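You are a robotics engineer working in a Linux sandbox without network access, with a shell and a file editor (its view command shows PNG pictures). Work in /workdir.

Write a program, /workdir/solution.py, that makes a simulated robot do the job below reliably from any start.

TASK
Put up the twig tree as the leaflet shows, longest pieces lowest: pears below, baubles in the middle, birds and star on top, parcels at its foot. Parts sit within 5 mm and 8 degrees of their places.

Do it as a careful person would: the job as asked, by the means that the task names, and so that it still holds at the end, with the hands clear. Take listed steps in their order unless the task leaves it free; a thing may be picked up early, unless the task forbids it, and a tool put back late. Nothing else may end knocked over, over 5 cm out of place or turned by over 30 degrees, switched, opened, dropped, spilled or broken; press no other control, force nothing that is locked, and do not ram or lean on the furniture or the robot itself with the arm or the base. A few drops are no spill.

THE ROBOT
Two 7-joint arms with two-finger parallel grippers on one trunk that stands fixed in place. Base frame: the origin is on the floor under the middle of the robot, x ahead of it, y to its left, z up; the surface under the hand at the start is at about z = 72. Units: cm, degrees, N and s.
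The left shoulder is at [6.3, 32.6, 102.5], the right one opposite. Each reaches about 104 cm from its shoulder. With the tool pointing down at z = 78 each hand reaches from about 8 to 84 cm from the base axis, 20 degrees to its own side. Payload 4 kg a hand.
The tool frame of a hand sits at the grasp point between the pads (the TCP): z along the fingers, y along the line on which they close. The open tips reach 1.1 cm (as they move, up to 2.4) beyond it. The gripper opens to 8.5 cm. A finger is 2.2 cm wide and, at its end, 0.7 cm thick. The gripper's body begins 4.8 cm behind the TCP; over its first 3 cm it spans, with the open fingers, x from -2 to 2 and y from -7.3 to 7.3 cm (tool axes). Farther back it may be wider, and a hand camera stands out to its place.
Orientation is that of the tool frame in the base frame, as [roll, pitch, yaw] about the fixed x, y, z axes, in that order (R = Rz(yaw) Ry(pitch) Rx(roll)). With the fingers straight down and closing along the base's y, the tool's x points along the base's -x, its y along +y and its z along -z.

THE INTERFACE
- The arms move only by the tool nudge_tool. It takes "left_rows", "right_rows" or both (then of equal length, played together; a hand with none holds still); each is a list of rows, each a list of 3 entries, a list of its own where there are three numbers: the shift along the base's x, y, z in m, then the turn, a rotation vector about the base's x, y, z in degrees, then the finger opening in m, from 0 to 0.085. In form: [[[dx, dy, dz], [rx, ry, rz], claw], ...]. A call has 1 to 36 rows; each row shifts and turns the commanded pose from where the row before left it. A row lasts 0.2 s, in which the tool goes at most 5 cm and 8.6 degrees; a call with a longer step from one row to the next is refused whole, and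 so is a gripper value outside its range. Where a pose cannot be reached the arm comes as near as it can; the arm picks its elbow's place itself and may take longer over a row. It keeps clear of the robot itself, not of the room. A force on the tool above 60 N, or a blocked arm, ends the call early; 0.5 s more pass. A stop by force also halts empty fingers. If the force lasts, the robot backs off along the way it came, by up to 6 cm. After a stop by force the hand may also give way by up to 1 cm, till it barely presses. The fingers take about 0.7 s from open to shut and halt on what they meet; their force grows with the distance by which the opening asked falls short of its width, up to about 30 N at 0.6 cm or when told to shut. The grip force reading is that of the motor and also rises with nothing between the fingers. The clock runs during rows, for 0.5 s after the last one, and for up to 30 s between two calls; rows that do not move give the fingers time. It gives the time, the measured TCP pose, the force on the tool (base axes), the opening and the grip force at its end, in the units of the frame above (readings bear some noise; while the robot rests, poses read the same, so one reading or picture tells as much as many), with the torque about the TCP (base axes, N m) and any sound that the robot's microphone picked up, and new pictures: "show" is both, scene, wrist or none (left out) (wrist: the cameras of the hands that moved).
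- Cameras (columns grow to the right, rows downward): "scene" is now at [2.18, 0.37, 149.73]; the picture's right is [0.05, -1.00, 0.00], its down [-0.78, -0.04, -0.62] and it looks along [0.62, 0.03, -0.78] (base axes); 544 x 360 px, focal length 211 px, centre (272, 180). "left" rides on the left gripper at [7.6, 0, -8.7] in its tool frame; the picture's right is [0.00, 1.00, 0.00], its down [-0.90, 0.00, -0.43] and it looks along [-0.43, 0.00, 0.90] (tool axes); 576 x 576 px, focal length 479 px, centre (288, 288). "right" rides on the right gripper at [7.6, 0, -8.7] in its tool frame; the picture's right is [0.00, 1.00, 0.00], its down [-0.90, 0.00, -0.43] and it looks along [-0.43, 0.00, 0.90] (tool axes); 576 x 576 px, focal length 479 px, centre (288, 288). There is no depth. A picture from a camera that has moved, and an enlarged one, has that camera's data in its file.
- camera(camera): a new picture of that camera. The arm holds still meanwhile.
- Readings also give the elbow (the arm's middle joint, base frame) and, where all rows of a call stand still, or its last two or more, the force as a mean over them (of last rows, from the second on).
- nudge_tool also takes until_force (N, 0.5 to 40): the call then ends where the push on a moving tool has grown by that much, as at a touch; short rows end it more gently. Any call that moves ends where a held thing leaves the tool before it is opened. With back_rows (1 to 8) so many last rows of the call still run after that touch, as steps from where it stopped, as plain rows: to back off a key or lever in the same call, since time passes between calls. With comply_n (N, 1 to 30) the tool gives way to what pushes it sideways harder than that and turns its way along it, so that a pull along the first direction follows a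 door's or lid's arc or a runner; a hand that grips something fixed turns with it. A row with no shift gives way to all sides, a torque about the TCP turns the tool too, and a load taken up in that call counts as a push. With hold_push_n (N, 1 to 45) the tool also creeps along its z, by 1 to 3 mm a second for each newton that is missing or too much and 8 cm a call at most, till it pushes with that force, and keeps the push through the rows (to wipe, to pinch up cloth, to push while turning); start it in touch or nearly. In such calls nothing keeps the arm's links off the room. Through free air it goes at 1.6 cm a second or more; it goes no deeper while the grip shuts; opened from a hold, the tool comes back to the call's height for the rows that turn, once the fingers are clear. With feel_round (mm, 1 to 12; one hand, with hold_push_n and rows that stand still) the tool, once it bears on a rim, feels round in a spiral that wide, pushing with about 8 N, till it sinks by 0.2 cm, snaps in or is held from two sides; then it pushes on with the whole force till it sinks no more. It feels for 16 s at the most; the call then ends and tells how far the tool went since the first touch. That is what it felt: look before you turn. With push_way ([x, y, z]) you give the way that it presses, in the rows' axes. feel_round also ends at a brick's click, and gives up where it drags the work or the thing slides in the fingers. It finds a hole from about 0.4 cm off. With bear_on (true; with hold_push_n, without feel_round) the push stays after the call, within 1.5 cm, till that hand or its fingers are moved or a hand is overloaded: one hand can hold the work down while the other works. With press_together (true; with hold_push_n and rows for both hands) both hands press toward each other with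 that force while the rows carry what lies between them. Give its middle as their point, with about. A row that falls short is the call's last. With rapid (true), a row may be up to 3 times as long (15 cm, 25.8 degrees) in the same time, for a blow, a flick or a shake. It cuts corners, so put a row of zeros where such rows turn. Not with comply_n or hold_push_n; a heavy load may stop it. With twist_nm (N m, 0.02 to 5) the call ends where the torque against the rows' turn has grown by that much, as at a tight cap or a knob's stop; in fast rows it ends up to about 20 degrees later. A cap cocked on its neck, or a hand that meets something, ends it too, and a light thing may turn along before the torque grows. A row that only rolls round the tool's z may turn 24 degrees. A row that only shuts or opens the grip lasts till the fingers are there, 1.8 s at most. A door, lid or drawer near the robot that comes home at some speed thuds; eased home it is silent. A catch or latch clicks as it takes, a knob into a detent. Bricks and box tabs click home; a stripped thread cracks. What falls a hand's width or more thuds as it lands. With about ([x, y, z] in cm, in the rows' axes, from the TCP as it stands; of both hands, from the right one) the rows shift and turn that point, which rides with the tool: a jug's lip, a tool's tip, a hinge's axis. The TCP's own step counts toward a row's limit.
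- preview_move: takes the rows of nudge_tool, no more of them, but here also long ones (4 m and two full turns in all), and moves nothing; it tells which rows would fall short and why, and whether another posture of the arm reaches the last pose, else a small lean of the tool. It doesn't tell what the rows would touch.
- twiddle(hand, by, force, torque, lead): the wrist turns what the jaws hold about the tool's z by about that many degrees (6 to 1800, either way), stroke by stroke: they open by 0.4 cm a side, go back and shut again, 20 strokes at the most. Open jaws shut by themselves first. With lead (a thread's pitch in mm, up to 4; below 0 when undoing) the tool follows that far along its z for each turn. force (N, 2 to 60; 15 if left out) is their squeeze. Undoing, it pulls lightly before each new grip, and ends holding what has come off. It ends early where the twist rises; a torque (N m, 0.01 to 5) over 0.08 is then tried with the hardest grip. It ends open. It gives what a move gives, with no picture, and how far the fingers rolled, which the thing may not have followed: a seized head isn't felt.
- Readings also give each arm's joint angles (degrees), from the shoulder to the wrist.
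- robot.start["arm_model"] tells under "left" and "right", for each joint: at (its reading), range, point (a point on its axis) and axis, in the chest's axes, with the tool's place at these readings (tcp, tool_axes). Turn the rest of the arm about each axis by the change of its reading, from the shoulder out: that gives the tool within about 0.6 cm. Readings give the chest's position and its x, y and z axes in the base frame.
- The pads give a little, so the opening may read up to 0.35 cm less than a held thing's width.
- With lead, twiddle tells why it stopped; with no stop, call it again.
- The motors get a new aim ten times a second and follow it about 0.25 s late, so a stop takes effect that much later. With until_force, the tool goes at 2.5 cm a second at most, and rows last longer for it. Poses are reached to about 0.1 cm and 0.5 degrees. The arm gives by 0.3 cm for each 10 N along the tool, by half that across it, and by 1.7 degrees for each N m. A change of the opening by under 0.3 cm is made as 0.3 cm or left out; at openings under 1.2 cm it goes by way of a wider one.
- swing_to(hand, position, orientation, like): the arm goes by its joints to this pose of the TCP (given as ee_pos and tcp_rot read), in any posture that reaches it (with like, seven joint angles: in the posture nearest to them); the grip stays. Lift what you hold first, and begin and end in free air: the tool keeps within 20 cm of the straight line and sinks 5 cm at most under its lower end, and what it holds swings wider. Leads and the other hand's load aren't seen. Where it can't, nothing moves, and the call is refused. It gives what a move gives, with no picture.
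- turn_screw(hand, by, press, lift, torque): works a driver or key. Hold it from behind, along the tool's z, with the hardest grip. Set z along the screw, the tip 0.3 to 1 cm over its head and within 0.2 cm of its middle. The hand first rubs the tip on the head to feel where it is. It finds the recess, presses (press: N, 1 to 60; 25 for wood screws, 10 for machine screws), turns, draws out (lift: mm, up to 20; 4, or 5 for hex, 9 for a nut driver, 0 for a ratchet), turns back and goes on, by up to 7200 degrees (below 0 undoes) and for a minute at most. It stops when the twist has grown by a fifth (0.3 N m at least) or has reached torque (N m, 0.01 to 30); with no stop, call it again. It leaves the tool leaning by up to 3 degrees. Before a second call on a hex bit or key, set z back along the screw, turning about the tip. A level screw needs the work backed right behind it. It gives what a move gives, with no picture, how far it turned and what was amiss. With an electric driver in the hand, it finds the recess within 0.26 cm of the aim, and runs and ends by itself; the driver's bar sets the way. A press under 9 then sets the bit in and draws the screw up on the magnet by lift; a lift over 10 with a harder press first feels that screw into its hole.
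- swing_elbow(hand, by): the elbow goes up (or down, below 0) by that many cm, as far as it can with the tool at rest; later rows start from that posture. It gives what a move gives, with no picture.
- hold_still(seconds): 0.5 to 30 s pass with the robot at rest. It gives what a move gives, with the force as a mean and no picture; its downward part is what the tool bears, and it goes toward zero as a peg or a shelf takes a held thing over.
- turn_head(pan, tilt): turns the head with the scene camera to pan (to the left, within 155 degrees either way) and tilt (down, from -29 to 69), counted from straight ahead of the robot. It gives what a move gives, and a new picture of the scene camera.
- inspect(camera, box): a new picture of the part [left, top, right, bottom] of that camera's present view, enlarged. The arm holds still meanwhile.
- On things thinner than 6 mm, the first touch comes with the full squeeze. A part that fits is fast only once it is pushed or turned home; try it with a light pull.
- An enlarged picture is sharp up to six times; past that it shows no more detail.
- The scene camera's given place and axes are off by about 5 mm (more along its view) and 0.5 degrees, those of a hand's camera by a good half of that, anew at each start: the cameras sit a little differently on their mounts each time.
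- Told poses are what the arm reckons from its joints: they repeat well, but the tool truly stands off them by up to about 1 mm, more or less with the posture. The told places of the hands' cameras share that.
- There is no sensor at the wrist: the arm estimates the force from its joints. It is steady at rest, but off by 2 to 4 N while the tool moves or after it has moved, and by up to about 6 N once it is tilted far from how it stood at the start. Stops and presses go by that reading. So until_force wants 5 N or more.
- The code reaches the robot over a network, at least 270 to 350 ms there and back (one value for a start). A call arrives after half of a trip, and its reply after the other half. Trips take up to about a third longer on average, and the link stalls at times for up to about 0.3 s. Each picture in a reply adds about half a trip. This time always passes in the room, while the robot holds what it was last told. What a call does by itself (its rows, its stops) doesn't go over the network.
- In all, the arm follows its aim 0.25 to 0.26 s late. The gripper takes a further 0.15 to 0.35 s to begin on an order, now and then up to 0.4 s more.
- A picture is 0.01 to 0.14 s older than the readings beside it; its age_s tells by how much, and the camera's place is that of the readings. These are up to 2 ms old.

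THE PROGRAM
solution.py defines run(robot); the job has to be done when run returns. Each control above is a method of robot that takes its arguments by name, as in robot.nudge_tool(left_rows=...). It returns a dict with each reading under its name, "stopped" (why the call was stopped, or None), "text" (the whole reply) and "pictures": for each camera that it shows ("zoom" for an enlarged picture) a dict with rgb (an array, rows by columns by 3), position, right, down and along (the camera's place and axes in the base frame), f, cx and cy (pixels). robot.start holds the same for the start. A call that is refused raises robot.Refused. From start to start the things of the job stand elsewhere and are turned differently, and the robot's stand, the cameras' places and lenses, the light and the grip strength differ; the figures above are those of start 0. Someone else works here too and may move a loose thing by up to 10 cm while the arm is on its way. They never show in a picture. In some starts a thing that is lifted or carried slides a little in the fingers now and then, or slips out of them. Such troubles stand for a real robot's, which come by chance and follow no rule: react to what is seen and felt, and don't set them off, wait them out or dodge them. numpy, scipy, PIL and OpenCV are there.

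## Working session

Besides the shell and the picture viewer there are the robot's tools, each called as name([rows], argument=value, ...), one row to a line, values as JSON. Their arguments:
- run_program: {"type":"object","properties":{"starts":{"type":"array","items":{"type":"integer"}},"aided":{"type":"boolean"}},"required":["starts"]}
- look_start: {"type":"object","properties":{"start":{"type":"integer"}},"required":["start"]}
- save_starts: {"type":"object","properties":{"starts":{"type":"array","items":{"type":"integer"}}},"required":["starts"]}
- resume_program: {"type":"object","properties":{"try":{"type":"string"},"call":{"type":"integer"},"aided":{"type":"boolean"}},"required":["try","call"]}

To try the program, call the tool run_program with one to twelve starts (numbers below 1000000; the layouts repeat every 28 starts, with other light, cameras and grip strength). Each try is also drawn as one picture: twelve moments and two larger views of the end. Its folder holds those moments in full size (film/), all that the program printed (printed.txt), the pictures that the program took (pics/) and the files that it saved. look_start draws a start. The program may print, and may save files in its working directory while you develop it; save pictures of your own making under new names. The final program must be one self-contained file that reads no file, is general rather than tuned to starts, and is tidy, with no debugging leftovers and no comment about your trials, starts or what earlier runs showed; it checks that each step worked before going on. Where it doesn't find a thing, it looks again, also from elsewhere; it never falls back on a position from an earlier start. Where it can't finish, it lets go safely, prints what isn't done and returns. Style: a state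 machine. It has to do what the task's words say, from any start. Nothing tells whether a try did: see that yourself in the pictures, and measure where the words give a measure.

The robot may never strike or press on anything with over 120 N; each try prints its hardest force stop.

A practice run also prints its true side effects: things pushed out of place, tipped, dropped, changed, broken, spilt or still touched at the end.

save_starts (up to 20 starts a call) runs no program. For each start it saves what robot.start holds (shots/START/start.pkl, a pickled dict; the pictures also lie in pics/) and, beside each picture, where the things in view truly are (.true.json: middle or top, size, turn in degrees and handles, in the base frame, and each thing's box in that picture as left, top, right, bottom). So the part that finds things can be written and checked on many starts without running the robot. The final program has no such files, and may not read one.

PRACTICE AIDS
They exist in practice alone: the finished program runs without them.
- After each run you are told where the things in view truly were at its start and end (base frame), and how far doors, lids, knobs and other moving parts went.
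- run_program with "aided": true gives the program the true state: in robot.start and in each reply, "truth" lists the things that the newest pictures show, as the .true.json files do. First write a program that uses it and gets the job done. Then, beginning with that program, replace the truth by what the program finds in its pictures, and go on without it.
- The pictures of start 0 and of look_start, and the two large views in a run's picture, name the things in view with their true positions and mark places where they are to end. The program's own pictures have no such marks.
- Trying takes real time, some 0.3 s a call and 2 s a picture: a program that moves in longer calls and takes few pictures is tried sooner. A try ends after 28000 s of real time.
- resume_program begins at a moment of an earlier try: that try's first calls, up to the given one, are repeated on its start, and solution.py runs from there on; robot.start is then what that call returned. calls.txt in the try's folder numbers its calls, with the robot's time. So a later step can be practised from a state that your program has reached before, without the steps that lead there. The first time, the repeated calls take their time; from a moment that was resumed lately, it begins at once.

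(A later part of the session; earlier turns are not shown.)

```bash
cd /workdir; cat src/a_*.py src/b_*.py
```

```text
"""Puts up the twig tree.

The hands' cameras survey the table, and shape models of the kit are fitted to their pictures. Each part is then
picked up, handed over or laid anew if need be, lined up over its place while the other hand watches, pushed home
and checked. `Job`, at the end of this file, is the state machine that runs it all.
"""

import collections
import enum
import functools
import heapq
import itertools
from typing import NamedTuple

import cv2
import numpy as np
from scipy import ndimage
from scipy.spatial import ConvexHull
from scipy.spatial.distance import cdist
from scipy.spatial.transform import Rotation

cv2.setNumThreads(1)


class Trouble(Exception):
    """A step did not work out."""


# ---------------------------------------------------------------------------
# Geometry. Lengths are in cm, angles in degrees; a pose is a 4 x 4 matrix.
# ---------------------------------------------------------------------------

EX, EY, EZ = np.eye(3)


def unit(v):
    v = np.asarray(v, float)
    return v / np.maximum(np.linalg.norm(v, axis=-1, keepdims=True), 1e-12)


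def turn(rotvec):
    """Rotation matrix of a rotation vector in degrees."""
    return cv2.Rodrigues(np.radians(np.asarray(rotvec, float)))[0]


def turn_vector(rot):
    return Rotation.from_matrix(rot).as_rotvec(degrees=True)


def angle(a, b):
    """Angle between two directions."""
    return float(np.degrees(np.arccos(np.clip(unit(a) @ unit(b), -1, 1))))


def swing_between(a, b):
    """The rotation vector of the least turn that takes direction a to direction b."""
    return unit(np.cross(a, b) + 1e-9 * np.cross(a, (0.6, 0.8, 0))) * angle(a, b)


def pose(at=(0, 0, 0), rot=None):
    t = np.eye(4)
    t[:3, 3] = at
    if rot is not None:
        t[:3, :3] = rot
    return t


def yawed(yaw, at=(0, 0, 0)):
    return pose(at, turn(EZ * yaw))


def inv(t):
    return pose(-t[:3, :3].T @ t[:3, 3], t[:3, :3].T)


def apply(t, points):
    return np.asarray(points, float) @ t[:3, :3].T + t[:3, 3]


def shifted(t, by):
    return pose(t[:3, 3] + by, t[:3, :3])


def backed(tools, by):
    """These poses, drawn back along their z axes."""
    return tools @ pose((0, 0, -by))


def frame(z, y):
    """Rotation with this z axis and a y axis as near to y as can be."""
    z = unit(z)
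    x = unit(np.cross(y, z))
    return np.column_stack([x, np.cross(z, x), z])


def gap(a, b):
    """Distance and angle between two poses."""
    cos = (np.trace(a[:3, :3].T @ b[:3, :3]) - 1) / 2
    return float(np.linalg.norm(a[:3, 3] - b[:3, 3])), float(np.degrees(np.arccos(np.clip(cos, -1, 1))))


def yaw_of(t):
    return float(np.degrees(np.arctan2(t[1, 0], t[0, 0])))


def levelled(t, pivot=(0, 0, 0)):
    """The pose, set upright about one of its points."""
    return pose(apply(t, pivot), turn(swing_between(t[:3, 2], EZ)) @ t[:3, :3]) @ pose(-np.array(pivot, float))


def wrap(degrees):
    return (degrees + 180.0) % 360.0 - 180.0


def bearing(azimuth, elevation=0.0):
    a, e = np.radians([azimuth, elevation])
    return np.array([np.cos(a) * np.cos(e), np.sin(a) * np.cos(e), np.sin(e)])


def directions(count):
    """Unit vectors spread evenly over the sphere."""
    k = np.arange(count) + 0.5
    z = 1 - 2 * k / count
    a = k * np.pi * (3 - np.sqrt(5))
    return np.column_stack([np.sqrt(1 - z * z) * np.cos(a), np.sqrt(1 - z * z) * np.sin(a), z])


def farthest(points, count):
    """So many of the points, spread as widely as can be."""
    spans, chosen = np.full(len(points), np.inf), [0]
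    while len(chosen) < min(count, len(points)):
        spans = np.minimum(spans, np.linalg.norm(points - points[chosen[-1]], axis=1))
        chosen.append(spans.argmax())
    return points[chosen]


def ring(radius, z, count=24, x=0.0):
    a = np.arange(count) * 2 * np.pi / count
    return np.column_stack([x + radius * np.cos(a), radius * np.sin(a), np.full(count, z)])


def square(half, z, x=0.0, y=0.0):
    return np.array([[x - half, y - half, z], [x + half, y - half, z],
                     [x + half, y + half, z], [x - half, y + half, z]])


def box(low, high, rounding=0.0):
    low, high = np.add(low, rounding), np.subtract(high, rounding)
    corners = np.array(list(itertools.product(*zip(low, high))))
    if not rounding:
        return corners
    signs = np.array(list(itertools.product((-1, 1), repeat=3)))
    octant = unit([p for p in itertools.product((0, 1), repeat=3) if any(p)])
    return (corners[:, None] + rounding * signs[:, None] * octant).reshape(-1, 3)


def ball(centre, radius, count=80):
    return np.add(centre, radius * directions(count))


def rod(a, b, radius_a, radius_b, count=12):
    rot = frame(np.subtract(b, a), (0.0, 1.0, 0.001))
    return np.vstack([a + ring(radius_a, 0, count) @ rot.T, b + ring(radius_b, 0, count) @ rot.T])


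def lathe(profile, count=24, x=0.0):
    """Points of a body turned about z from (radius, z) pairs."""
    return np.vstack([ring(r, z, count, x) for r, z in profile])


def rim(loop, normal=EZ):
    """The sides of a closed loop, as marks on a face with this normal."""
    return [(a, b, normal) for a, b in zip(loop, np.roll(loop, -1, axis=0))]


class Shape:
    """A rigid thing: convex solids, each (points, paint), and marks, each (end, end, face normal).

    The `blind` solids cover what is behind them but show no edges; the `frail` ones give way to a touch.
    """

    def __init__(self, solids, marks=(), blind=(), frail=()):
        self.solids = [np.asarray(points, float) for points, _ in solids]
        self.paints = np.array([paint for _, paint in solids])
        self.marks = np.array(marks, float).reshape(-1, 3, 3)
        self.blind = set(blind)
        self.firm = [k for k in range(len(solids)) if k not in frail]
        self.points = np.vstack(self.solids)
        self.firm_points = np.vstack([self.solids[k] for k in self.firm])
        self.centre = (self.points.min(0) + self.points.max(0)) / 2
        self.half = np.ptp(self.points, axis=0) / 2
        self.radius = np.linalg.norm(self.points - self.centre, axis=1).max()
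        planes = [self._planes(points) for points in self.solids]
        self.first_plane = np.cumsum([0] + [len(p) for p in planes])[:-1]
        self.planes = np.vstack(planes).astype(np.float32)
        self._skins = {}

    @staticmethod
    def _planes(points):
        planes = np.unique(ConvexHull(points).equations.round(3), axis=0)
        if len(planes) > 48:
            normals = np.vstack([directions(42), np.eye(3), -np.eye(3)])
            planes = np.column_stack([normals, -(points @ normals.T).max(0)])
        return planes

    def heights(self, points):
        """How far each point lies outside the firm solids, at least (below 0: inside)."""
        over = self.planes[:, :3] @ np.asarray(points, np.float32).T + self.planes[:, 3:]
        ends = np.r_[self.first_plane, len(over)]
        return np.min([over[ends[k]:ends[k + 1]].max(0) for k in self.firm], axis=0)

    def crossings(self, eye, points):
        """Where the sight lines (0 at the eye, 1 at the points) enter each solid; inf where they miss it."""
        height = self.planes[:, :3] @ eye.astype(np.float32) + self.planes[:, 3]
        rate = (points - eye).astype(np.float32) @ self.planes[:, :3].T
        rate[np.abs(rate) < 1e-9] = 1e-9
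        t = -height / rate
        enter = np.maximum.reduceat(np.where(rate < 0, t, np.float32(0)), self.first_plane, axis=1)
        leave = np.minimum.reduceat(np.where(rate > 0, t, np.float32(1e9)), self.first_plane, axis=1)
        return np.where((0 < enter) & (enter < leave), enter, np.inf)

    def skin(self, spacing):
        """Points spread over the outer surface, about this far apart."""
        if spacing not in self._skins:
            cloud = []
            for points in (self.solids[k] for k in self.firm):
                for a, b, c in points[ConvexHull(points).simplices]:
                    sides = np.linalg.norm([b - c, c - a, a - b], axis=1)
                    a, b, c = np.array([a, b, c])[np.argsort(sides)]
                    along = np.linspace(0, 1, int(sides.max() / spacing * 2) + 2)[:, None, None]
                    across = np.linspace(0, 1, int(sides.min() / spacing * 2) + 2)[None, :, None]
                    cloud.append((a + along * (b - a + across * (c - b))).reshape(-1, 3))
            cloud = np.vstack(cloud)
            cloud = cloud[np.unique(np.floor(cloud / spacing).astype(int), axis=0, return_index=True)[1]]
            self._skins[spacing] = cloud[self.heights(cloud) > -0.05]
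        return self._skins[spacing]


# ---------------------------------------------------------------------------
# The shapes of the kit and of the gripper. A part's origin is the face it is seated on, z is up.
# ---------------------------------------------------------------------------

TABLE, RACK_TOP = 72.0, 74.2
PLAIN, BARK, GOLD, WHITE, RED, BLUE, PURPLE, GREEN, WOOD, BLACK, STEEL, UNSEEN = range(12)
RECESSES = [(-4.8, -3.0), (0.0, -5.6), (4.8, -3.0)]


def peg(half, length):
    """A square peg with a chamfered end: its solid and its marks."""
    corners = square(half, 0.25 - length)
    solid = np.vstack([square(half, 0), corners, square(half - 0.11, -length)])
    return (solid, STEEL), [(c * [1, 1, 0], c, unit(c * [1, 1, 0])) for c in corners]


def base_shape():
    solids = [(lathe([(8.2, 0), (8.2, 1.4)], 48), PLAIN), (lathe([(8.1, 1.4), (8.1, 2.0)], 48), GREEN),
              (lathe([(2.1, 2.0), (2.4, 3.8)], 32), WHITE), (lathe([(2.6, 3.8), (2.6, 5.2)], 32), WHITE)]
    marks = rim(ring(8.1, 2.0, 48)) + rim(ring(2.6, 5.2, 32)) + rim(square(0.52, 5.2))
    for x, y in RECESSES:
        solids.append((box((x - 1.2, y - 1.2, 1.4), (x + 1.2, y + 1.2, 1.9)), BLACK))
        marks += rim(square(1.27, 2.0, x, y))
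    return Shape(solids, marks, blind=(4, 5, 6))


def rack_shape(half_length, half_width):
    top = np.array([[-1, -1, 1], [1, -1, 1], [1, 1, 1], [-1, 1, 1]]) * [half_length, half_width, RACK_TOP - TABLE]
    return Shape([(np.vstack([top, top * [1, 1, 0]]), WOOD)], rim(top))


def leaflet_shape():
    """The leaflet on its stand, its printed side toward -x, with the green plates of its lowest pictures."""
    face = np.array([[0, -21, 0.2], [0, 21, 0.2], [9, 21, 26.5], [9, -21, 26.5]])
    lean = turn(EY * 18.9)
    patches = (-15, 4.9, 1.9, 2.0), (-5, 2.4, 1.6, 0.5), (5, 2.0, 1.1, 0.4), (15, 2.0, 1.1, 0.4)
    plates = [(box((0, y - wide, up - high), (0.1, y + wide, up + high)) @ lean.T, GREEN)
              for y, up, wide, high in patches]
    stand = np.vstack([face, face * [-1, 1, 1] + 18.2 * EX])
    return Shape([(stand, PLAIN)] + plates, rim(face, -lean @ EX), blind=range(1, 5))


def trunk_shape(height):
    end = np.array([2.0 * EX + 0.96 * bearing(a) for a in range(-90, 91, 30)])
    top = np.vstack([end, -end]) + height * EZ
    foot, creases = peg(0.5, 1.6)
    solids = [(np.vstack([top, top - 1.8 * EZ]), BARK), (lathe([(0.92, 0), (0.92, height - 1.8)], 12), BARK), foot]
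    sockets = rim(square(0.52, height)) + rim(square(0.32, height, 2.0)) + rim(square(0.32, height, -2.0))
    return Shape(solids, rim(top) + sockets + creases)


def twig_bends(length):
    return np.array([[0, 0, 0.8], [0.39 * length, 0, 1.0], [0.8 * length, 0, 1.72], [length, 0, 2.7]])


def branch_shape(length):
    bends = twig_bends(length)
    foot, creases = peg(0.3, 1.8)
    solids = [(box((-0.7, -0.65, 0), (0.7, 0.65, 1.5), 0.2), BARK), foot,
              (lathe([(0.41, 2.6), (0.71, 3.3)], 16, length), GOLD),
              (lathe([(0.25, 3.3), (0.25, 4.15), (0.09, 4.4)], 10, length), GOLD)]
    solids += [(rod(a, b, 0.35, 0.35, 10), BARK) for a, b in zip(bends, bends[1:])]
    for fork, berry in ((bends[1], bends[1] + [1.3, 1.4, 0.5]), (bends[2], bends[2] + [1.27, -1.4, 0.5])):
        solids += [(rod(fork, berry, 0.16, 0.16, 6), BARK), (ball(berry, 0.26, 24), WHITE)]
    return Shape(solids, rim(ring(0.71, 3.3, 16, length)) + creases, frail=range(7, 11))


def star_shape():
    foot, creases = peg(0.5, 1.6)
    solids = [foot, (lathe([(0.9, 0), (0.63, 0.5)], 16), GOLD),
              (lathe([(0.63, 0.5), (0.59, 2), (0.32, 4.2)], 16), GOLD)]
    for ray in range(0, 360, 72):
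        corners = [(0, 0, 0.6), (ray - 36, 1.0, 0.5), (ray + 36, 1.0, 0.5), (ray, 2.2, 0.15)]
        solids.append(([5.2 * EZ + r * turn(EY * a) @ EZ + s * t * EY for a, r, t in corners for s in (-1, 1)], GOLD))
    return Shape(solids, creases)


def hollow_foot(radius):
    return rim(ring(radius, 0), -EZ) + rim(ring(0.5, 0), -EZ) + rim(ring(0.3, 0.25, 12), -EZ)


def pear_shape():
    return Shape([(lathe([(0.8, 0), (1.24, 0.4), (1.39, 1.0), (1.24, 1.6), (0.69, 2.5)]), GOLD),
                  (lathe([(0.69, 2.5), (0.55, 3.0), (0.3, 3.3)], 16), GOLD),
                  (lathe([(0.1, 3.3), (0.1, 3.8)], 6), BARK)], hollow_foot(0.8))


def bauble_shape():
    profile = [1.29 * bearing(0, latitude)[::2] + (0, 1.05) for latitude in np.linspace(-54.5, 88, 11)]
    return Shape([(lathe(profile), BLUE)], hollow_foot(0.76))


def bird_shape():
    tail = [(x, s * half, z + t) for x, z, half in ((-0.8, 1.45, 0.45), (-2.0, 2.25, 0.45))
            for s in (-1, 1) for t in (-0.15, 0.15)]
    return Shape([(lathe([(0.77, 0), (1.03, 0.45), (1.06, 0.9), (1.03, 1.3), (0.86, 1.7), (0.42, 2.07)]), RED),
                  (ball((0.71, 0, 2.2), 0.6), RED), (tail, RED),
                  (rod(np.array([1.2, 0, 2.2]), np.array([1.78, 0, 2.2]), 0.2, 0.02, 6), GOLD)], hollow_foot(0.77))


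def parcel_shape(paint):
    bow = [(ball(corner, 0.29, 20), GOLD) for corner in square(0.29, 2.4)]
    marks = rim(square(1.18, 2.4))
    for rot in (turn(EZ * a) for a in range(0, 360, 90)):
        for y in (-0.224, 0.224):
            marks += [(rot @ (0.6, y, 2.4), rot @ (1.2, y, 2.4), EZ),
                      (rot @ (1.2, y, 0), rot @ (1.2, y, 2.4), rot @ EX)]
    return Shape([(box((-1.2, -1.2, 0), (1.2, 1.2, 2.4), 0.04), paint)] + bow, marks)


def finger_tip(width):
    """How far the finger tips reach beyond the TCP at this opening."""
    return np.sqrt(5.66 ** 2 - (width / 2 - 0.6) ** 2) - 3.16


def finger_pair(width, corners):
    """Both fingers' copies of a solid, from (half breadth, out from the pad's face, back from the tip)."""
    return [([(e * x, s * (width / 2 + y), finger_tip(width) - z) for x, y, z in corners for e in (-1, 1)], BLACK)
            for s in (-1, 1)]


def pads(width):
    edge = [(1.1, 3.75), (1.1, 0.5), (1.03, 0.25), (0.85, 0.07), (0.6, 0)]
    return finger_pair(width, [(x, y, z) for x, z in edge for y in (0, 0.66)])


def finger_shape(reading):
    """The empty fingers as their own camera sees them, at this reading of their opening."""
    width = reading + 0.03
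    backing = [(0.69, y, z) for y, z in ((0.5, 3.75), (1.35, 3.75), (1.35, 1.13), (1.15, 0.64), (0.5, 0.64))]
    knuckle = [(1.9, y, z) for y in (-0.1, 3.2) for z in (3.3, 6.0)]
    return Shape(pads(width) + finger_pair(width, backing) + finger_pair(width, knuckle), blind=(4, 5))


@functools.cache
def gripper_shape(width):
    """The whole hand, a little ample behind the fingers."""
    backing = [(0.75, 0.6, 0.6), (0.75, 1.25, 0.6), (0.75, 1.45, 1.1), (1.45, 0.1, 3.75), (1.45, 3.3, 4.4),
               (1.45, 0.1, 5.0)]
    inward, outward, back = 0.6 - width / 2, 6.6 - 0.42 * width, finger_tip(width) + 9.3
    links = [(2.1, 0, 3.6), (2.1, 3.4, 4.4), (2.1, inward, back), (2.1, outward, back), (2.1, outward, back - 3.3)]
    palm = [(x, s * y, z) for x in (-2.1, 2.1) for s in (-1, 1) for y, z in ((2.3, -4.6), (4.4, -8), (4.4, -10.2))]
    body = [palm, lathe([(4.2, -9.9), (4.2, -20)], 10), box((3, -1.7, -13), (10.3, 1.7, -8.72)),
            box((3, -5, -16.6), (8, 5, -13.2)), box((-5.6, -1.7, -12.3), (-2.5, 1.7, -7.6))]
    return Shape(pads(width) + finger_pair(width, backing) + finger_pair(width, links) + [(b, BLACK) for b in body])


def gripper(width):
    return gripper_shape(round(float(np.clip(width, 0, 8.5)), 1))


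# ---------------------------------------------------------------------------
# The kinds of things, how each may be held, and the steps of the leaflet.
# ---------------------------------------------------------------------------

class Hold(NamedTuple):
    """The tool's pose in a thing's frame, the `spot` of the thing that lies between the pads, its width there,
    and the opening with which the fingers come and go. By a `firm` hold a part can be seated.
    A `flush` one is on flat faces, which the pads square up."""

    tool: np.ndarray
    spot: tuple
    width: float
    gape: float
    cost: float
    firm: bool
    flush: bool

    def seen_from(self, change):
        """The same hold in another frame."""
        return self._replace(tool=change @ self.tool, spot=tuple(apply(change, self.spot)))

    def found_at(self, tool):
        """The hold once the tool is known to be here on the thing. The spot moves along to the middle of the pads."""
        middle, across = apply(tool, (0, 0, finger_tip(self.width) - 0.6)), tool[:3, 1]
        return self._replace(tool=tool, spot=tuple(middle + (self.spot - middle) @ across * across))

    def varied(self, rng):
        """A hold a little off this one. The closing pads will turn and push the thing into line."""
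        tilt = pose(self.spot, turn(rng.normal(0, 7, 3))) @ pose(np.negative(self.spot))
        return self._replace(tool=tilt @ self.tool @ pose(rng.normal(0, (0.35, 0.15, 0.15))), firm=False, flush=False)

    def squared(self):
        """The tool's pose as the pads enforce it: the spot midway between them, and flat faces flat on them."""
        rot = self.tool[:3, :3]
        if self.flush:
            rot = turn(swing_between(rot[:, 1], np.round(rot[:, 1]))) @ rot
        return pose(self.spot - rot @ (apply(inv(self.tool), self.spot) * [1, 0, 1]), rot)


def lifted_clear(tools, width, gape, floor):
    """These tool poses, each slid along its pads till the hand stays above a floor."""
    points = np.unique(np.vstack([gripper(width).points, gripper(gape).points]), axis=0)
    ups = tools[..., 2, :3]
    lack = floor - tools[..., 2, 3] - (ups @ points.T - 0.7 * (points[:, 2] < -0.5)).min(-1)
    slide = ups * [1, 0, 1] * (np.maximum(lack, 0) / np.maximum(1 - ups[..., 1] ** 2, 1e-3))[..., None]
    tools = tools.copy()
    tools[..., :3, 3] += (tools[..., :3, :3] @ slide[..., None])[..., 0]
    return tools


def cover(tools, spots, width):
    """How far inside the pads' outline these spots lie."""
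    local = ((spots - tools[..., :3, 3])[..., None, :] @ tools[..., :3, :3])[..., 0, :]
    beyond = np.stack([np.abs(local[..., 0]) - 0.6, local[..., 2] + 0.5 - finger_tip(width)], -1)
    return 0.5 - np.linalg.norm(np.maximum(beyond, 0), axis=-1) - np.minimum(beyond.max(-1), 0)


def pinches(spot, axes, width, depth, cost=0.0, floor=-99.0, firm=True, flush=False):
    """Holds from all round that close along one of the axes, the tips `depth` past the spot but above the floor."""
    ways = [(axis, np.cross(axis, EZ if abs(axis[2]) < 0.9 else EY)) for axis in axes]
    tools = np.array([pose(spot, frame(turn(axis * swing) @ way, axis * flip))
                      for axis, way in ways for swing in range(0, 360, 15) for flip in (1, -1)])
    tools = tools @ pose((0, 0, depth - finger_tip(width)))
    return [Hold(tool, tuple(spot), width, width + play, cost + extra, firm, flush)
            for play, extra in ((1.4, 0), (0.7, 1.2))
            for tool in lifted_clear(tools, width, width + play, floor) if cover(tool, spot, width) > 0.15]


def about(axis, start, step):
    """Closing axes that lie `step` degrees apart round an axis."""
    return [turn(unit(axis) * roll) @ start for roll in range(0, 180, step)]


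def parcel_holds():
    by_the_sides = pinches((0, 0, 1.7), [EY], 2.4, 0.8, floor=0.9, flush=True)
    return by_the_sides + pinches((0, 0, 1.2), [EY, EZ], 2.4, 0.6, 2.0, firm=False)


def stem_holds(heights, width):
    """Holds on the round stem of a trunk piece or of the star, and on its peg."""
    holds = [pinches((0, 0, z), about(EZ, EX, 30), width, 0.65, 2.0, floor=0.25) for z in heights]
    holds += [pinches((0, 0, heights[-1]), about(EZ, EX, 30), width, 0.65, 2.0, firm=False)]
    return sum(holds, []) + pinches((0, 0, -1.27), [EX, EY], 1.0, 0.65, 0.8, firm=False)


def trunk_holds(height):
    return pinches((0, 0, height - 0.8), [EY], 1.92, 0.8, flush=True) + stem_holds(np.arange(0.6, height - 2.5), 1.84)


def star_holds():
    return pinches((0, 0, 4.4), [EY], 1.2, 2.0) + pinches((0, 0, 5.88), [EX], 4.18, 0.9, 1.0) + stem_holds([1.5], 1.2)


def branch_holds(length):
    bends = twig_bends(length)
    holds = pinches((0, 0, 0.85), [EY], 1.3, 0.6, floor=0.28, flush=True)
    holds += pinches((0, 0, -1.3), [EX, EY], 0.6, 0.65, 0.7, firm=False)
    for a, b, cost in zip(bends, bends[1:], (1.5, 0.5, 1.0)):
        holds += pinches((a + b) / 2, about(b - a, EY, 15), 0.7, 0.65, cost, firm=False)
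    return holds + pinches((length, 0, 3.3), about(EZ, EY, 30), 1.42, 0.5, 3.0, firm=False)


def ornament_holds(height, width, skews=(0,)):
    return sum((pinches((0, 0, height), [bearing(90 + skew, lean)], width, 0.7, abs(skew) / 20 + abs(lean) / 5)
                for skew in skews for lean in (0, -10, 10)), [])


def bird_holds():
    """By its flanks; and for one that lies on its side, from breast to back below the tail, or by the tail."""
    lengthwise = pinches((0, 0, 0.7), [bearing(skew) for skew in (0, -20, 20)], 2.1, 0.7, 2.5)
    lengthwise = [hold._replace(tool=shifted(hold.tool, -low * EZ)) for hold in lengthwise for low in (0.4, 0.7)]
    by_the_tail = pinches((-1.75, 0, 2.08), [bearing(0, 56)], 0.25, 0.5, 2.5, firm=False)
    by_the_tail = [hold._replace(tool=shifted(hold.tool, 0.6 * bearing(180, 34))) for hold in by_the_tail]
    return ornament_holds(1.0, 2.1, (0, -25, 25)) + lengthwise + by_the_tail


class Kind:
    """A sort of thing. `anchor` is (point, paint, width) of a lump to find it by; `folds` is how often it
    repeats in a turn about z (0: it is round); a `flat` one always stands on the table."""

    def __init__(self, name, shape, anchor, holds=(), folds=1, flat=False):
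        self.name, self.shape, self.folds, self.flat, self._holds = name, shape, folds, flat, holds
        self.anchor = (np.array(anchor[0], float),) + anchor[1:]
        self.twins = np.array([yawed(360 * k / (folds or 12)) for k in range(folds or 12)])
        probes, paints = [], []
        for points, paint in ((shape.solids[k], shape.paints[k]) for k in shape.firm if shape.paints[k] != PLAIN):
            skin = Shape([(points, paint)]).skin(0.4)
            spread = farthest(skin, int(np.clip(4 * np.linalg.norm(np.ptp(points, axis=0)), 2, 40)))
            probes += list(spread + 0.2 * unit((points.mean(0) - spread) / np.ptp(points, axis=0) ** 2))
            paints += [paint] * len(spread)
        self.probes, self.probe_paints = np.array(probes, np.float32), np.array(paints)

    def holds(self):
        """The holds in which the hand touches the thing with its pads alone; dearer where it only just does."""
        def room(hold, play):
            return gripper(hold.width + play).heights(apply(inv(hold.tool), self.shape.skin(0.4))).min()

        return [hold._replace(cost=hold.cost + 1.5 * (room(hold, 0.5) < 0.09))
                for hold in self._holds if room(hold, 0.2) > 0.02]

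    def firm_holds(self):
        return [hold for hold in self.holds if hold.firm]

    def rests(self):
        """Turns in which it lies steadily on the table, on the sides that let it lie lowest."""
        points, solids = self.shape.points, self.shape.solids
        middle = np.average([solid.mean(0) for solid in solids], 0, [ConvexHull(solid).volume for solid in solids])
        faces, downs = ConvexHull(points - middle).equations, [-EZ]
        for *down, height in faces[np.argsort(-faces[:, 3])]:
            steady = (faces[:, :3] @ down * -height + faces[:, 3]).max() < 1e-3
            if steady and (self.twins[:, :3, :3] @ down @ np.transpose(downs)).max() < 0.77:
                downs.append(down)
        return [pose(rot=turn(swing_between(down, -EZ))) for down in downs[1:5]]

    def apart(self, a, b):
        """How far two poses of this kind differ, in cm at the worst point."""
        probes = self.probes[::4]
        return min(np.linalg.norm(apply(a @ twin, probes) - apply(b, probes), axis=1).max() for twin in self.twins)

    def like(self, place, model):
        """Of the poses that look the same as this one, that which is turned most like the model."""
        if not self.folds:
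            return pose(place[:3, 3], frame(place[:3, 2], model[:3, 1]))
        return min(place @ self.twins, key=lambda twin: gap(twin, model)[1])


TRUNK_HEIGHTS = {"long": 6.4, "medium": 5.0, "short": 3.6}
BRANCH_LENGTHS = {"long": 7.9, "medium": 6.0, "short": 4.1}
BASE = Kind("base", base_shape(), ((0, 0, 4.5), WHITE, 3.5),
            pinches((0, 0, 4.5), about(EZ, EX, 15), 5.2, 1.2), flat=True)
RACKS = [Kind("trunk holder", rack_shape(13.5, 3), ((0, 0, 1.8), WOOD, 4), folds=2, flat=True),
         Kind("branch rack", rack_shape(11.5, 4), ((0, 0, 1.8), WOOD, 4), folds=2, flat=True)]
LEAFLET = Kind("leaflet", leaflet_shape(), ((1.6, -15, 4.6), GREEN, 2.5), flat=True)
PARCELS = [Kind(f"{name} parcel", parcel_shape(paint), ((0, 0, 1.2), paint, 2), parcel_holds(), 4)
           for name, paint in (("red", RED), ("white", WHITE), ("purple", PURPLE))]
TRUNKS = [Kind(f"{name} trunk piece", trunk_shape(height), ((0, 0, height - 0.9), BARK, 1.5), trunk_holds(height), 2)
          for name, height in TRUNK_HEIGHTS.items()]
BRANCHES = [Kind(f"{name} branch", branch_shape(length), ((length, 0, 3.3), GOLD, 0.9), branch_holds(length))
            for name, length in BRANCH_LENGTHS.items()]
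STAR = Kind("star", star_shape(), ((0, 0, 5.2), GOLD, 1.5), star_holds(), 2)
ORNAMENTS = [Kind("pear", pear_shape(), ((0, 0, 1.3), GOLD, 1.8), ornament_holds(1.0, 2.76), 0),
             Kind("bauble", bauble_shape(), ((0, 0, 1.1), BLUE, 1.8), ornament_holds(1.05, 2.6), 0),
             Kind("bird", bird_shape(), ((0, 0, 1.2), RED, 1.6), bird_holds())]
SMALL = PARCELS + ORNAMENTS  # These can stand on their foot, and their turn is hard to see from afar.


class Step:
    """A place for a part, `offset` from the part of its parent step; the joint is `depth` deep.
    Steps of the same stage may be taken in any order. `part` is the thing that sits there."""

    def __init__(self, stage, kind, parent=None, offset=None, depth=0.0):
        self.stage, self.kind, self.parent, self.offset, self.depth = stage, kind, parent, offset, depth
        self.part, self.sound = None, True

    @property
    def place(self):
        return levelled((self.parent.part.pose if self.parent.part else self.parent.place) @ self.offset)

    @property
    def hover(self):
        return shifted(self.place, (self.depth + 0.6) * EZ)

    def takes(self, place):
        """Whether a part at this pose sits in its place. A round ornament whose middle is right is on its spike."""
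        middle = pose(self.kind.shape.centre * EZ)
        off, askew = gap(self.kind.like(place, self.place) @ middle, self.place @ middle)
        return off < 0.42 and (askew < 7.5 or not self.kind.folds)


def leaflet_steps():
    """The base, the parcels, three levels of trunk and branches, the star, and then the ornaments."""
    trunk, offset = Step(1, BASE), pose((0, 0, 5.2))
    steps = [trunk] + [Step(2, kind, trunk, pose((x, y, 1.4)), 0.6) for kind, (x, y) in zip(PARCELS, RECESSES)]
    for level, (height, length) in enumerate(zip(TRUNK_HEIGHTS.values(), BRANCH_LENGTHS.values())):
        trunk, offset = Step(3 + 2 * level, TRUNKS[level], trunk, offset, 1.6), yawed(90, (0, 0, height))
        steps.append(trunk)
        for yaw in (0, 180):
            branch = Step(4 + 2 * level, BRANCHES[level], trunk, yawed(yaw) @ pose((2, 0, height)), 1.8)
            steps += [branch, Step(10 + level, ORNAMENTS[level], branch, pose((length, 0, 3.3)), 1.1)]
    steps.append(Step(9, STAR, trunk, pose((0, 0, TRUNK_HEIGHTS["short"])), 1.6))
    return sorted(steps, key=lambda step: step.stage)
```

```bash
cd /workdir; cat src/c_*.py
```

```text
# ---------------------------------------------------------------------------
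# Pictures, and fitting shapes to the edges in them.
# ---------------------------------------------------------------------------

FREE, UPRIGHT, FIXED = (2, 2, 2, 30, 30, 30), (2, 2, 0.05, 0.2, 0.2, 30), (0.001,) * 6
VIEW_SLACK = (0.08, 0.08, 0.08, 0.15, 0.15, 0.15)
EDGE_STEP = 0.035
WELL_FITTED, CONFIRMED, DOUBTFUL = 0.62, 0.5, 0.4  # Shares of an outline that lie on edges.
GLIMPSE = 25  # Fewer points of an outline tell nothing.
CONTRAST = np.array([[0.3, 0.45, 0.25], [2.2, -2.2, 0.0], [0.0, 1.6, -1.6]], np.float32)


class View:
    """A picture from a hand's camera. `masks` lists (shape, pose) of what stands in front of the scene."""

    def __init__(self, picture, hand):
        self.rgb = np.ascontiguousarray(picture["rgb"], np.uint8)
        self.told = pose(picture["position"], frame(picture["along"], picture["down"]))
        self.pose = hand.corrected(self.told)
        self.f = float(picture["f"])
        self.centre = np.array([picture["cx"] - 0.5, picture["cy"] - 0.5])
        self.size = np.array(self.rgb.shape[1::-1])
        self.hand, self.masks, self._levels = hand, [], {}

    @property
    def eye(self):
        return self.pose[:3, 3]

    def local(self, points):
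        return (points - self.eye) @ self.pose[:3, :3]

    def project(self, points):
        p = self.local(np.asarray(points, float))
        return self.centre + self.f * p[..., :2] / np.maximum(p[..., 2:], 0.1)

    def inside(self, pixels, border=2):
        return ((pixels >= border) & (pixels < self.size - 1 - border)).all(-1)

    def ray(self, pixels):
        flat = (np.asarray(pixels, float) - self.centre) / self.f
        return unit(np.concatenate([flat, np.ones_like(flat[..., :1])], -1) @ self.pose[:3, :3].T)

    def on_level(self, pixels, z):
        ray = self.ray(pixels)
        return self.eye + ray * (z - self.eye[2]) / np.minimum(ray[..., 2:], -1e-3)

    def scale(self, point):
        """Pixels per cm at this point."""
        return self.f / max(self.local(point)[2], 1.0)

    def level(self, k):
        """The picture, halved k times, in channels that stress changes of hue."""
        if k not in self._levels:
            if k == 0:
                rooted = np.sqrt(self.rgb.astype(np.float32) * np.float32(1 / 255) + np.float32(0.02))
                self._levels[0] = cv2.GaussianBlur(cv2.transform(rooted, CONTRAST), (0, 0), 0.7)
            else:
                self._levels[k] = cv2.pyrDown(self.level(k - 1))
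        return self._levels[k]

    def ridges(self):
        """For eight directions, and for each pixel of the halved picture: how clear an edge runs across it."""
        slopes = np.array([cv2.Sobel(self.level(1), cv2.CV_32F, *order, scale=0.25) for order in ((1, 0), (0, 1))])
        steepest, layers = np.sqrt((slopes ** 2).sum((0, 3))), []
        for normal in (bearing(22.5 * k)[:2] for k in range(8)):
            slope = np.linalg.norm(np.tensordot(normal.astype(np.float32), slopes, 1), axis=2)
            step = np.round(normal[::-1]).astype(int)
            crest = (slope >= np.roll(slope, step, (0, 1))) & (slope >= np.roll(slope, -step, (0, 1)))
            layers.append(255 * crest * (slope > 0.85 * steepest) * slope ** 2 / (slope ** 2 + EDGE_STEP ** 2))
        return np.array(layers).astype(np.uint8)

    def hidden(self, points, others=()):
        """Which points are covered by the masks or by these other (shape, pose)."""
        return hidden_from(self.eye, points, self.masks + list(others))


def hidden_from(eye, points, solids):
    """Which points these (shape, pose) hide from the eye."""
    covered = np.zeros(len(points), bool)
    sight = unit(points - eye)
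    for shape, place in solids:
        near = np.linalg.norm(np.cross(sight, apply(place, shape.centre) - eye), axis=1) < shape.radius
        if near.any():
            back = inv(place)
            covered[near] |= shape.crossings(apply(back, eye), apply(back, points[near])).min(1) < 0.997
    return covered


class Outline:
    """Points on the edges of a shape that a view can see, with their normals in the picture."""

    def __init__(self, shape, place, view, spacing, others=()):
        ends, owners = [], []
        for k, points in enumerate(shape.solids):
            if k not in shape.blind:
                pixels = view.project(apply(place, points)).astype(np.float32)
                loop = points[cv2.convexHull(pixels, returnPoints=False)[:, 0]]
                ends.append(np.stack([loop, np.roll(loop, -1, axis=0)], 1))
                owners.append(np.full(len(loop), k))
        eye = apply(inv(place), view.eye)
        facing = (unit(eye - shape.marks[:, 0]) * shape.marks[:, 2]).sum(1) > 0.15
        ends = np.vstack(ends + [shape.marks[facing, :2]])
        owners = np.concatenate(owners + [np.full(facing.sum(), -1)])
        pixels = view.project(apply(place, ends))
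        sides = pixels[:, 1] - pixels[:, 0]
        lengths = np.linalg.norm(sides, axis=1) / np.where(owners < 0, 0.7 * spacing, spacing)
        run = np.cumsum(lengths)
        stops = np.arange(0.5, run[-1], max(1.0, run[-1] / 3000))
        side = np.searchsorted(run, stops)
        share = 1 - (run[side] - stops) / lengths[side]
        points = ends[side, 0] + share[:, None] * (ends[side, 1] - ends[side, 0])
        normals = unit(sides[side])[:, ::-1] * [1, -1]
        owners = owners[side]
        world = apply(place, points)
        keep = view.inside(view.project(world), 4) & (view.local(world)[:, 2] > 1)
        points, normals, owners, world = points[keep], normals[keep], owners[keep], world[keep]
        if len(points):
            entry = shape.crossings(eye, points)
            entry[np.flatnonzero(owners >= 0), owners[owners >= 0]] = np.inf
            sunk = (1 - entry) * np.linalg.norm(points - eye, axis=1)[:, None]
            alike = (shape.paints[owners][:, None] == shape.paints) & (owners >= 0)[:, None]
            keep = ~((sunk > 0.08) | (alike & (sunk > -0.5))).any(1) & ~view.hidden(world, others)
            points, normals, owners = points[keep], normals[keep], owners[keep]
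        self.points, self.normals, self.owners = points, normals, owners


def find_edges(view, pixels, normals, reach):
    """The three strongest edges within `reach` pixels along each normal: offsets and strengths (0 to 1)."""
    k = int(np.clip(np.log2(max(reach, 1) / 6), 0, 4))
    step = 2.0 ** k
    half = int(np.ceil(reach / step)) + 2
    line = pixels[:, None] / step + np.arange(-half, half + 1)[:, None] * normals[:, None]
    sideways = 1.5 * normals[:, None, ::-1] * [1, -1]
    profile = sum(cv2.remap(view.level(k), (line + s * sideways).astype(np.float32), None, cv2.INTER_LINEAR,
                            borderMode=cv2.BORDER_REPLICATE) for s in (-1, 0, 1)) / 3
    slope = np.linalg.norm(profile[:, 2:] - profile[:, :-2], axis=2)
    before, here, after = slope[:, :-2], slope[:, 1:-1], slope[:, 2:]
    peaks = np.where((here >= before) & (here > after), here, 0)
    offsets = np.arange(2 - half, half - 1) + 0.5 * (before - after) / np.minimum(before - 2 * here + after, -1e-9)
    best = np.argsort(-peaks, axis=1)[:, :3]
    peaks = np.take_along_axis(peaks, best, 1) ** 2
    offsets = np.where(peaks > 0, np.take_along_axis(offsets, best, 1), 0)
    return offsets * step, peaks / (peaks + EDGE_STEP ** 2)


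class Body:
    """A shape with a pose to be fitted to these views. `slack` gives how far it may lie from its first pose:
    cm along, then degrees about, the `axes` (those of the base frame if left out) through the `pivot`.
    A fit leaves in `hits`, for each view, how well each point of the outline is confirmed."""

    def __init__(self, shape, place, views, slack=FREE, axes=np.eye(3), pivot=None):
        self.shape, self.pose, self.first, self.views = shape, place, place, list(views)
        self.pivot = shape.centre if pivot is None else np.asarray(pivot, float)
        self.sway = np.kron(np.eye(2), axes) * np.r_[slack[:3], np.radians(slack[3:])]
        self.prior = np.linalg.inv(self.sway @ self.sway.T)
        self.hits = {}

    @property
    def seen(self):
        return sum(map(len, self.hits.values()))

    @property
    def score(self):
        """The share of the outline that is confirmed."""
        return float(sum(hits.sum() for hits in self.hits.values()) / max(self.seen, 1))

    @property
    def evidence(self):
        return (self.score - 0.35) * self.seen - 2 * np.log1p(self.drift() @ self.prior @ self.drift())

    def drift(self):
        return np.r_[apply(self.pose, self.pivot) - apply(self.first, self.pivot),
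                     cv2.Rodrigues(self.pose[:3, :3] @ self.first[:3, :3].T)[0][:, 0]]

    def move(self, step):
        rot, centre = cv2.Rodrigues(step[3:].copy())[0], apply(self.pose, self.pivot)
        self.pose = pose(centre + step[:3] - rot @ centre, rot) @ self.pose

    def outline(self, view, count, others):
        scale = view.scale(apply(self.pose, self.shape.centre))
        return Outline(self.shape, self.pose, view, np.clip(scale * self.shape.radius * 7 / count, 2.0, 10.0), others)


def surroundings(body, bodies, others):
    return [(other.shape, other.pose) for other in bodies if other is not body] + list(others)


def fit(bodies, reaches=(0.5, 0.25, 0.12, 0.06), others=(), loose=(), count=120):
    """Moves the bodies till their outlines lie on the pictures' edges, searching `reaches` cm wide in turn.

    `loose` lists (views, slack): groups of views whose camera may shift and turn by so much, together.
    Returns the correction found for each group.
    """
    size = 6 * (len(bodies) + len(loose))
    group = {id(view): k for k, (members, _) in enumerate(loose) for view in members}
    corrections = [np.eye(4) for _ in loose]
    for reach in reaches:
        sights = []
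        for b, body in enumerate(bodies):
            for view in body.views:
                scale = view.scale(apply(body.pose, body.shape.centre))
                outline = body.outline(view, count, surroundings(body, bodies, others))
                if len(outline.points) > 3:
                    pixels = view.project(apply(body.pose, outline.points))
                    width = max(reach * scale, 2.5)
                    offsets, strengths = find_edges(view, pixels, outline.normals, width)
                    found = (pixels * outline.normals).sum(1)[:, None] + offsets
                    sights.append((b, view, outline, found, strengths, width, scale))
        for narrowing in (0.8, 0.55, 0.4, 0.3):
            normal, pull = np.zeros((size, size)), np.zeros(size)
            for b, view, outline, found, strengths, width, scale in sights:
                body, rot = bodies[b], view.pose[:3, :3]
                world = apply(body.pose, outline.points)
                local = view.local(world)
                flat = local[:, :2] / local[:, 2:]
                misses = found - ((view.centre + view.f * flat) * outline.normals).sum(1)[:, None]
                trust = strengths / (1 + (misses / (width * narrowing)) ** 2) ** 2
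                pick = np.arange(len(world)), trust.argmax(1)
                weight = trust[pick] / (width * 0.6) ** 2
                slope = np.column_stack([outline.normals, -(flat * outline.normals).sum(1)]) * view.f / local[:, 2:]
                rows = np.zeros((len(world), size))
                rows[:, 6 * b:6 * b + 3] = slope @ rot.T
                rows[:, 6 * b + 3:6 * b + 6] = np.cross(world - apply(body.pose, body.pivot), slope @ rot.T)
                if id(view) in group:
                    c = 6 * (len(bodies) + group[id(view)])
                    rows[:, c:c + 6] = -np.hstack([slope, np.cross(local, slope)])
                normal += rows.T @ (rows * weight[:, None])
                pull += rows.T @ (weight * misses[pick])
            priors = [(body.prior, body.drift()) for body in bodies]
            priors += [(np.diag(np.r_[slack[:3], np.radians(slack[3:])] ** -2.0),
                        np.r_[t[:3, 3], cv2.Rodrigues(t[:3, :3])[0][:, 0]])
                       for (_, slack), t in zip(loose, corrections)]
            for k, (prior, drift) in enumerate(priors):
                normal[6 * k:6 * k + 6, 6 * k:6 * k + 6] += prior
                pull[6 * k:6 * k + 6] -= prior @ drift
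            steps = np.linalg.solve(normal, pull).reshape(-1, 6)
            for body, step in zip(bodies, steps):
                body.move(step)
            for k, step in enumerate(steps[len(bodies):]):
                change = pose(step[:3], cv2.Rodrigues(step[3:].copy())[0])
                corrections[k] = corrections[k] @ change
                for view in loose[k][0]:
                    view.pose = view.pose @ change
    for b, body in enumerate(bodies):
        body.hits = {}
        for _, view, outline, found, strengths, width, scale in (sight for sight in sights if sight[0] == b):
            misses = found - (view.project(apply(body.pose, outline.points)) * outline.normals).sum(1)[:, None]
            body.hits[view] = (strengths * (np.abs(misses) < max(1.2, 0.035 * scale))).max(1)
    return corrections


def scan(body, views, others, sweep):
    """Steps, up to `sweep` times the body's slack, that bring its outline near edges which run the same way.
    The best three that differ are returned."""
    def agreement(steps, tolerance):
        rots, total = Rotation.from_rotvec(steps[:, 3:]).as_matrix(), np.zeros(len(steps))
        for view, arms, bins in sights:
            window = (2 * int(np.clip(tolerance * view.scale(centre) / 2, 1, 8)) + 1,) * 2
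            near = np.array([cv2.blur(cv2.dilate(layer, np.ones(window)), window) for layer in view.ridges])
            pixels = view.project(arms @ rots.transpose(0, 2, 1) + (centre + steps[:, :3])[:, None]) / 2 + 0.5
            columns, rows = np.clip(pixels, 0, view.size // 2 - 1).astype(int).transpose(2, 0, 1)
            total += near[bins, rows, columns].sum(1)
        return total

    centre, sights, rng = apply(body.pose, body.pivot), [], np.random.default_rng(0)
    for view in views:
        outline = body.outline(view, 80, others)
        bins = np.round(np.arctan2(outline.normals[:, 1], outline.normals[:, 0]) / np.pi * 8).astype(int) % 8
        sights.append((view, apply(body.pose, outline.points) - centre, bins))
    steps = np.zeros((1, 6))
    for share, tolerance in ((0.6, 0.16), (0.2, 0.11), (0.07, 0.07)):
        tried = steps[:, None] + rng.normal(size=(len(steps), 2400 // len(steps), 6)) @ body.sway.T * sweep * share
        tried = tried.reshape(-1, 6)
        tried, steps = tried[np.argsort(-agreement(tried, tolerance))], []
        while len(tried) and len(steps) < 16:
            steps.append(tried[0])
            tried = tried[np.linalg.norm((tried - tried[0]) * np.repeat([1, 0.6 * body.shape.radius], 3), axis=1) > 0.2]
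        steps = np.array(steps)
    return steps[:3]


def locate(bodies, others=(), loose=(), sweep=3.0):
    """Fits the bodies together, the `loose` views giving way a little. A body that fits poorly in some view
    is scanned for, and fitted again from the likely places."""
    def attempt(reaches):
        fit(bodies, reaches, others, [([view], VIEW_SLACK) for view in loose])
        evidence = sum(body.evidence for body in bodies)
        return evidence, [(body.pose, body.hits) for body in bodies], [view.pose for view in loose]

    def restore(state):
        for body, (place, hits) in zip(bodies, state[1]):
            body.pose, body.hits = place, hits
        for view, place in zip(loose, state[2]):
            view.pose = place

    first = 0, [(body.pose, {}) for body in bodies], [view.pose for view in loose]
    best = attempt((0.3, 0.15, 0.08, 0.05))
    for start in (first, None):
        for body in bodies:
            restore(best)
            if min((hits.mean() for hits in body.hits.values() if len(hits) > 15), default=1) > WELL_FITTED:
                continue
            begin = start or best
            restore(begin)
            for step in scan(body, body.views, surroundings(body, bodies, others), sweep / (1 if start else 2)):
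                restore(begin)
                body.move(step)
                best = max(best, attempt((0.2, 0.1, 0.05)), key=lambda state: state[0])
    restore(best)
```

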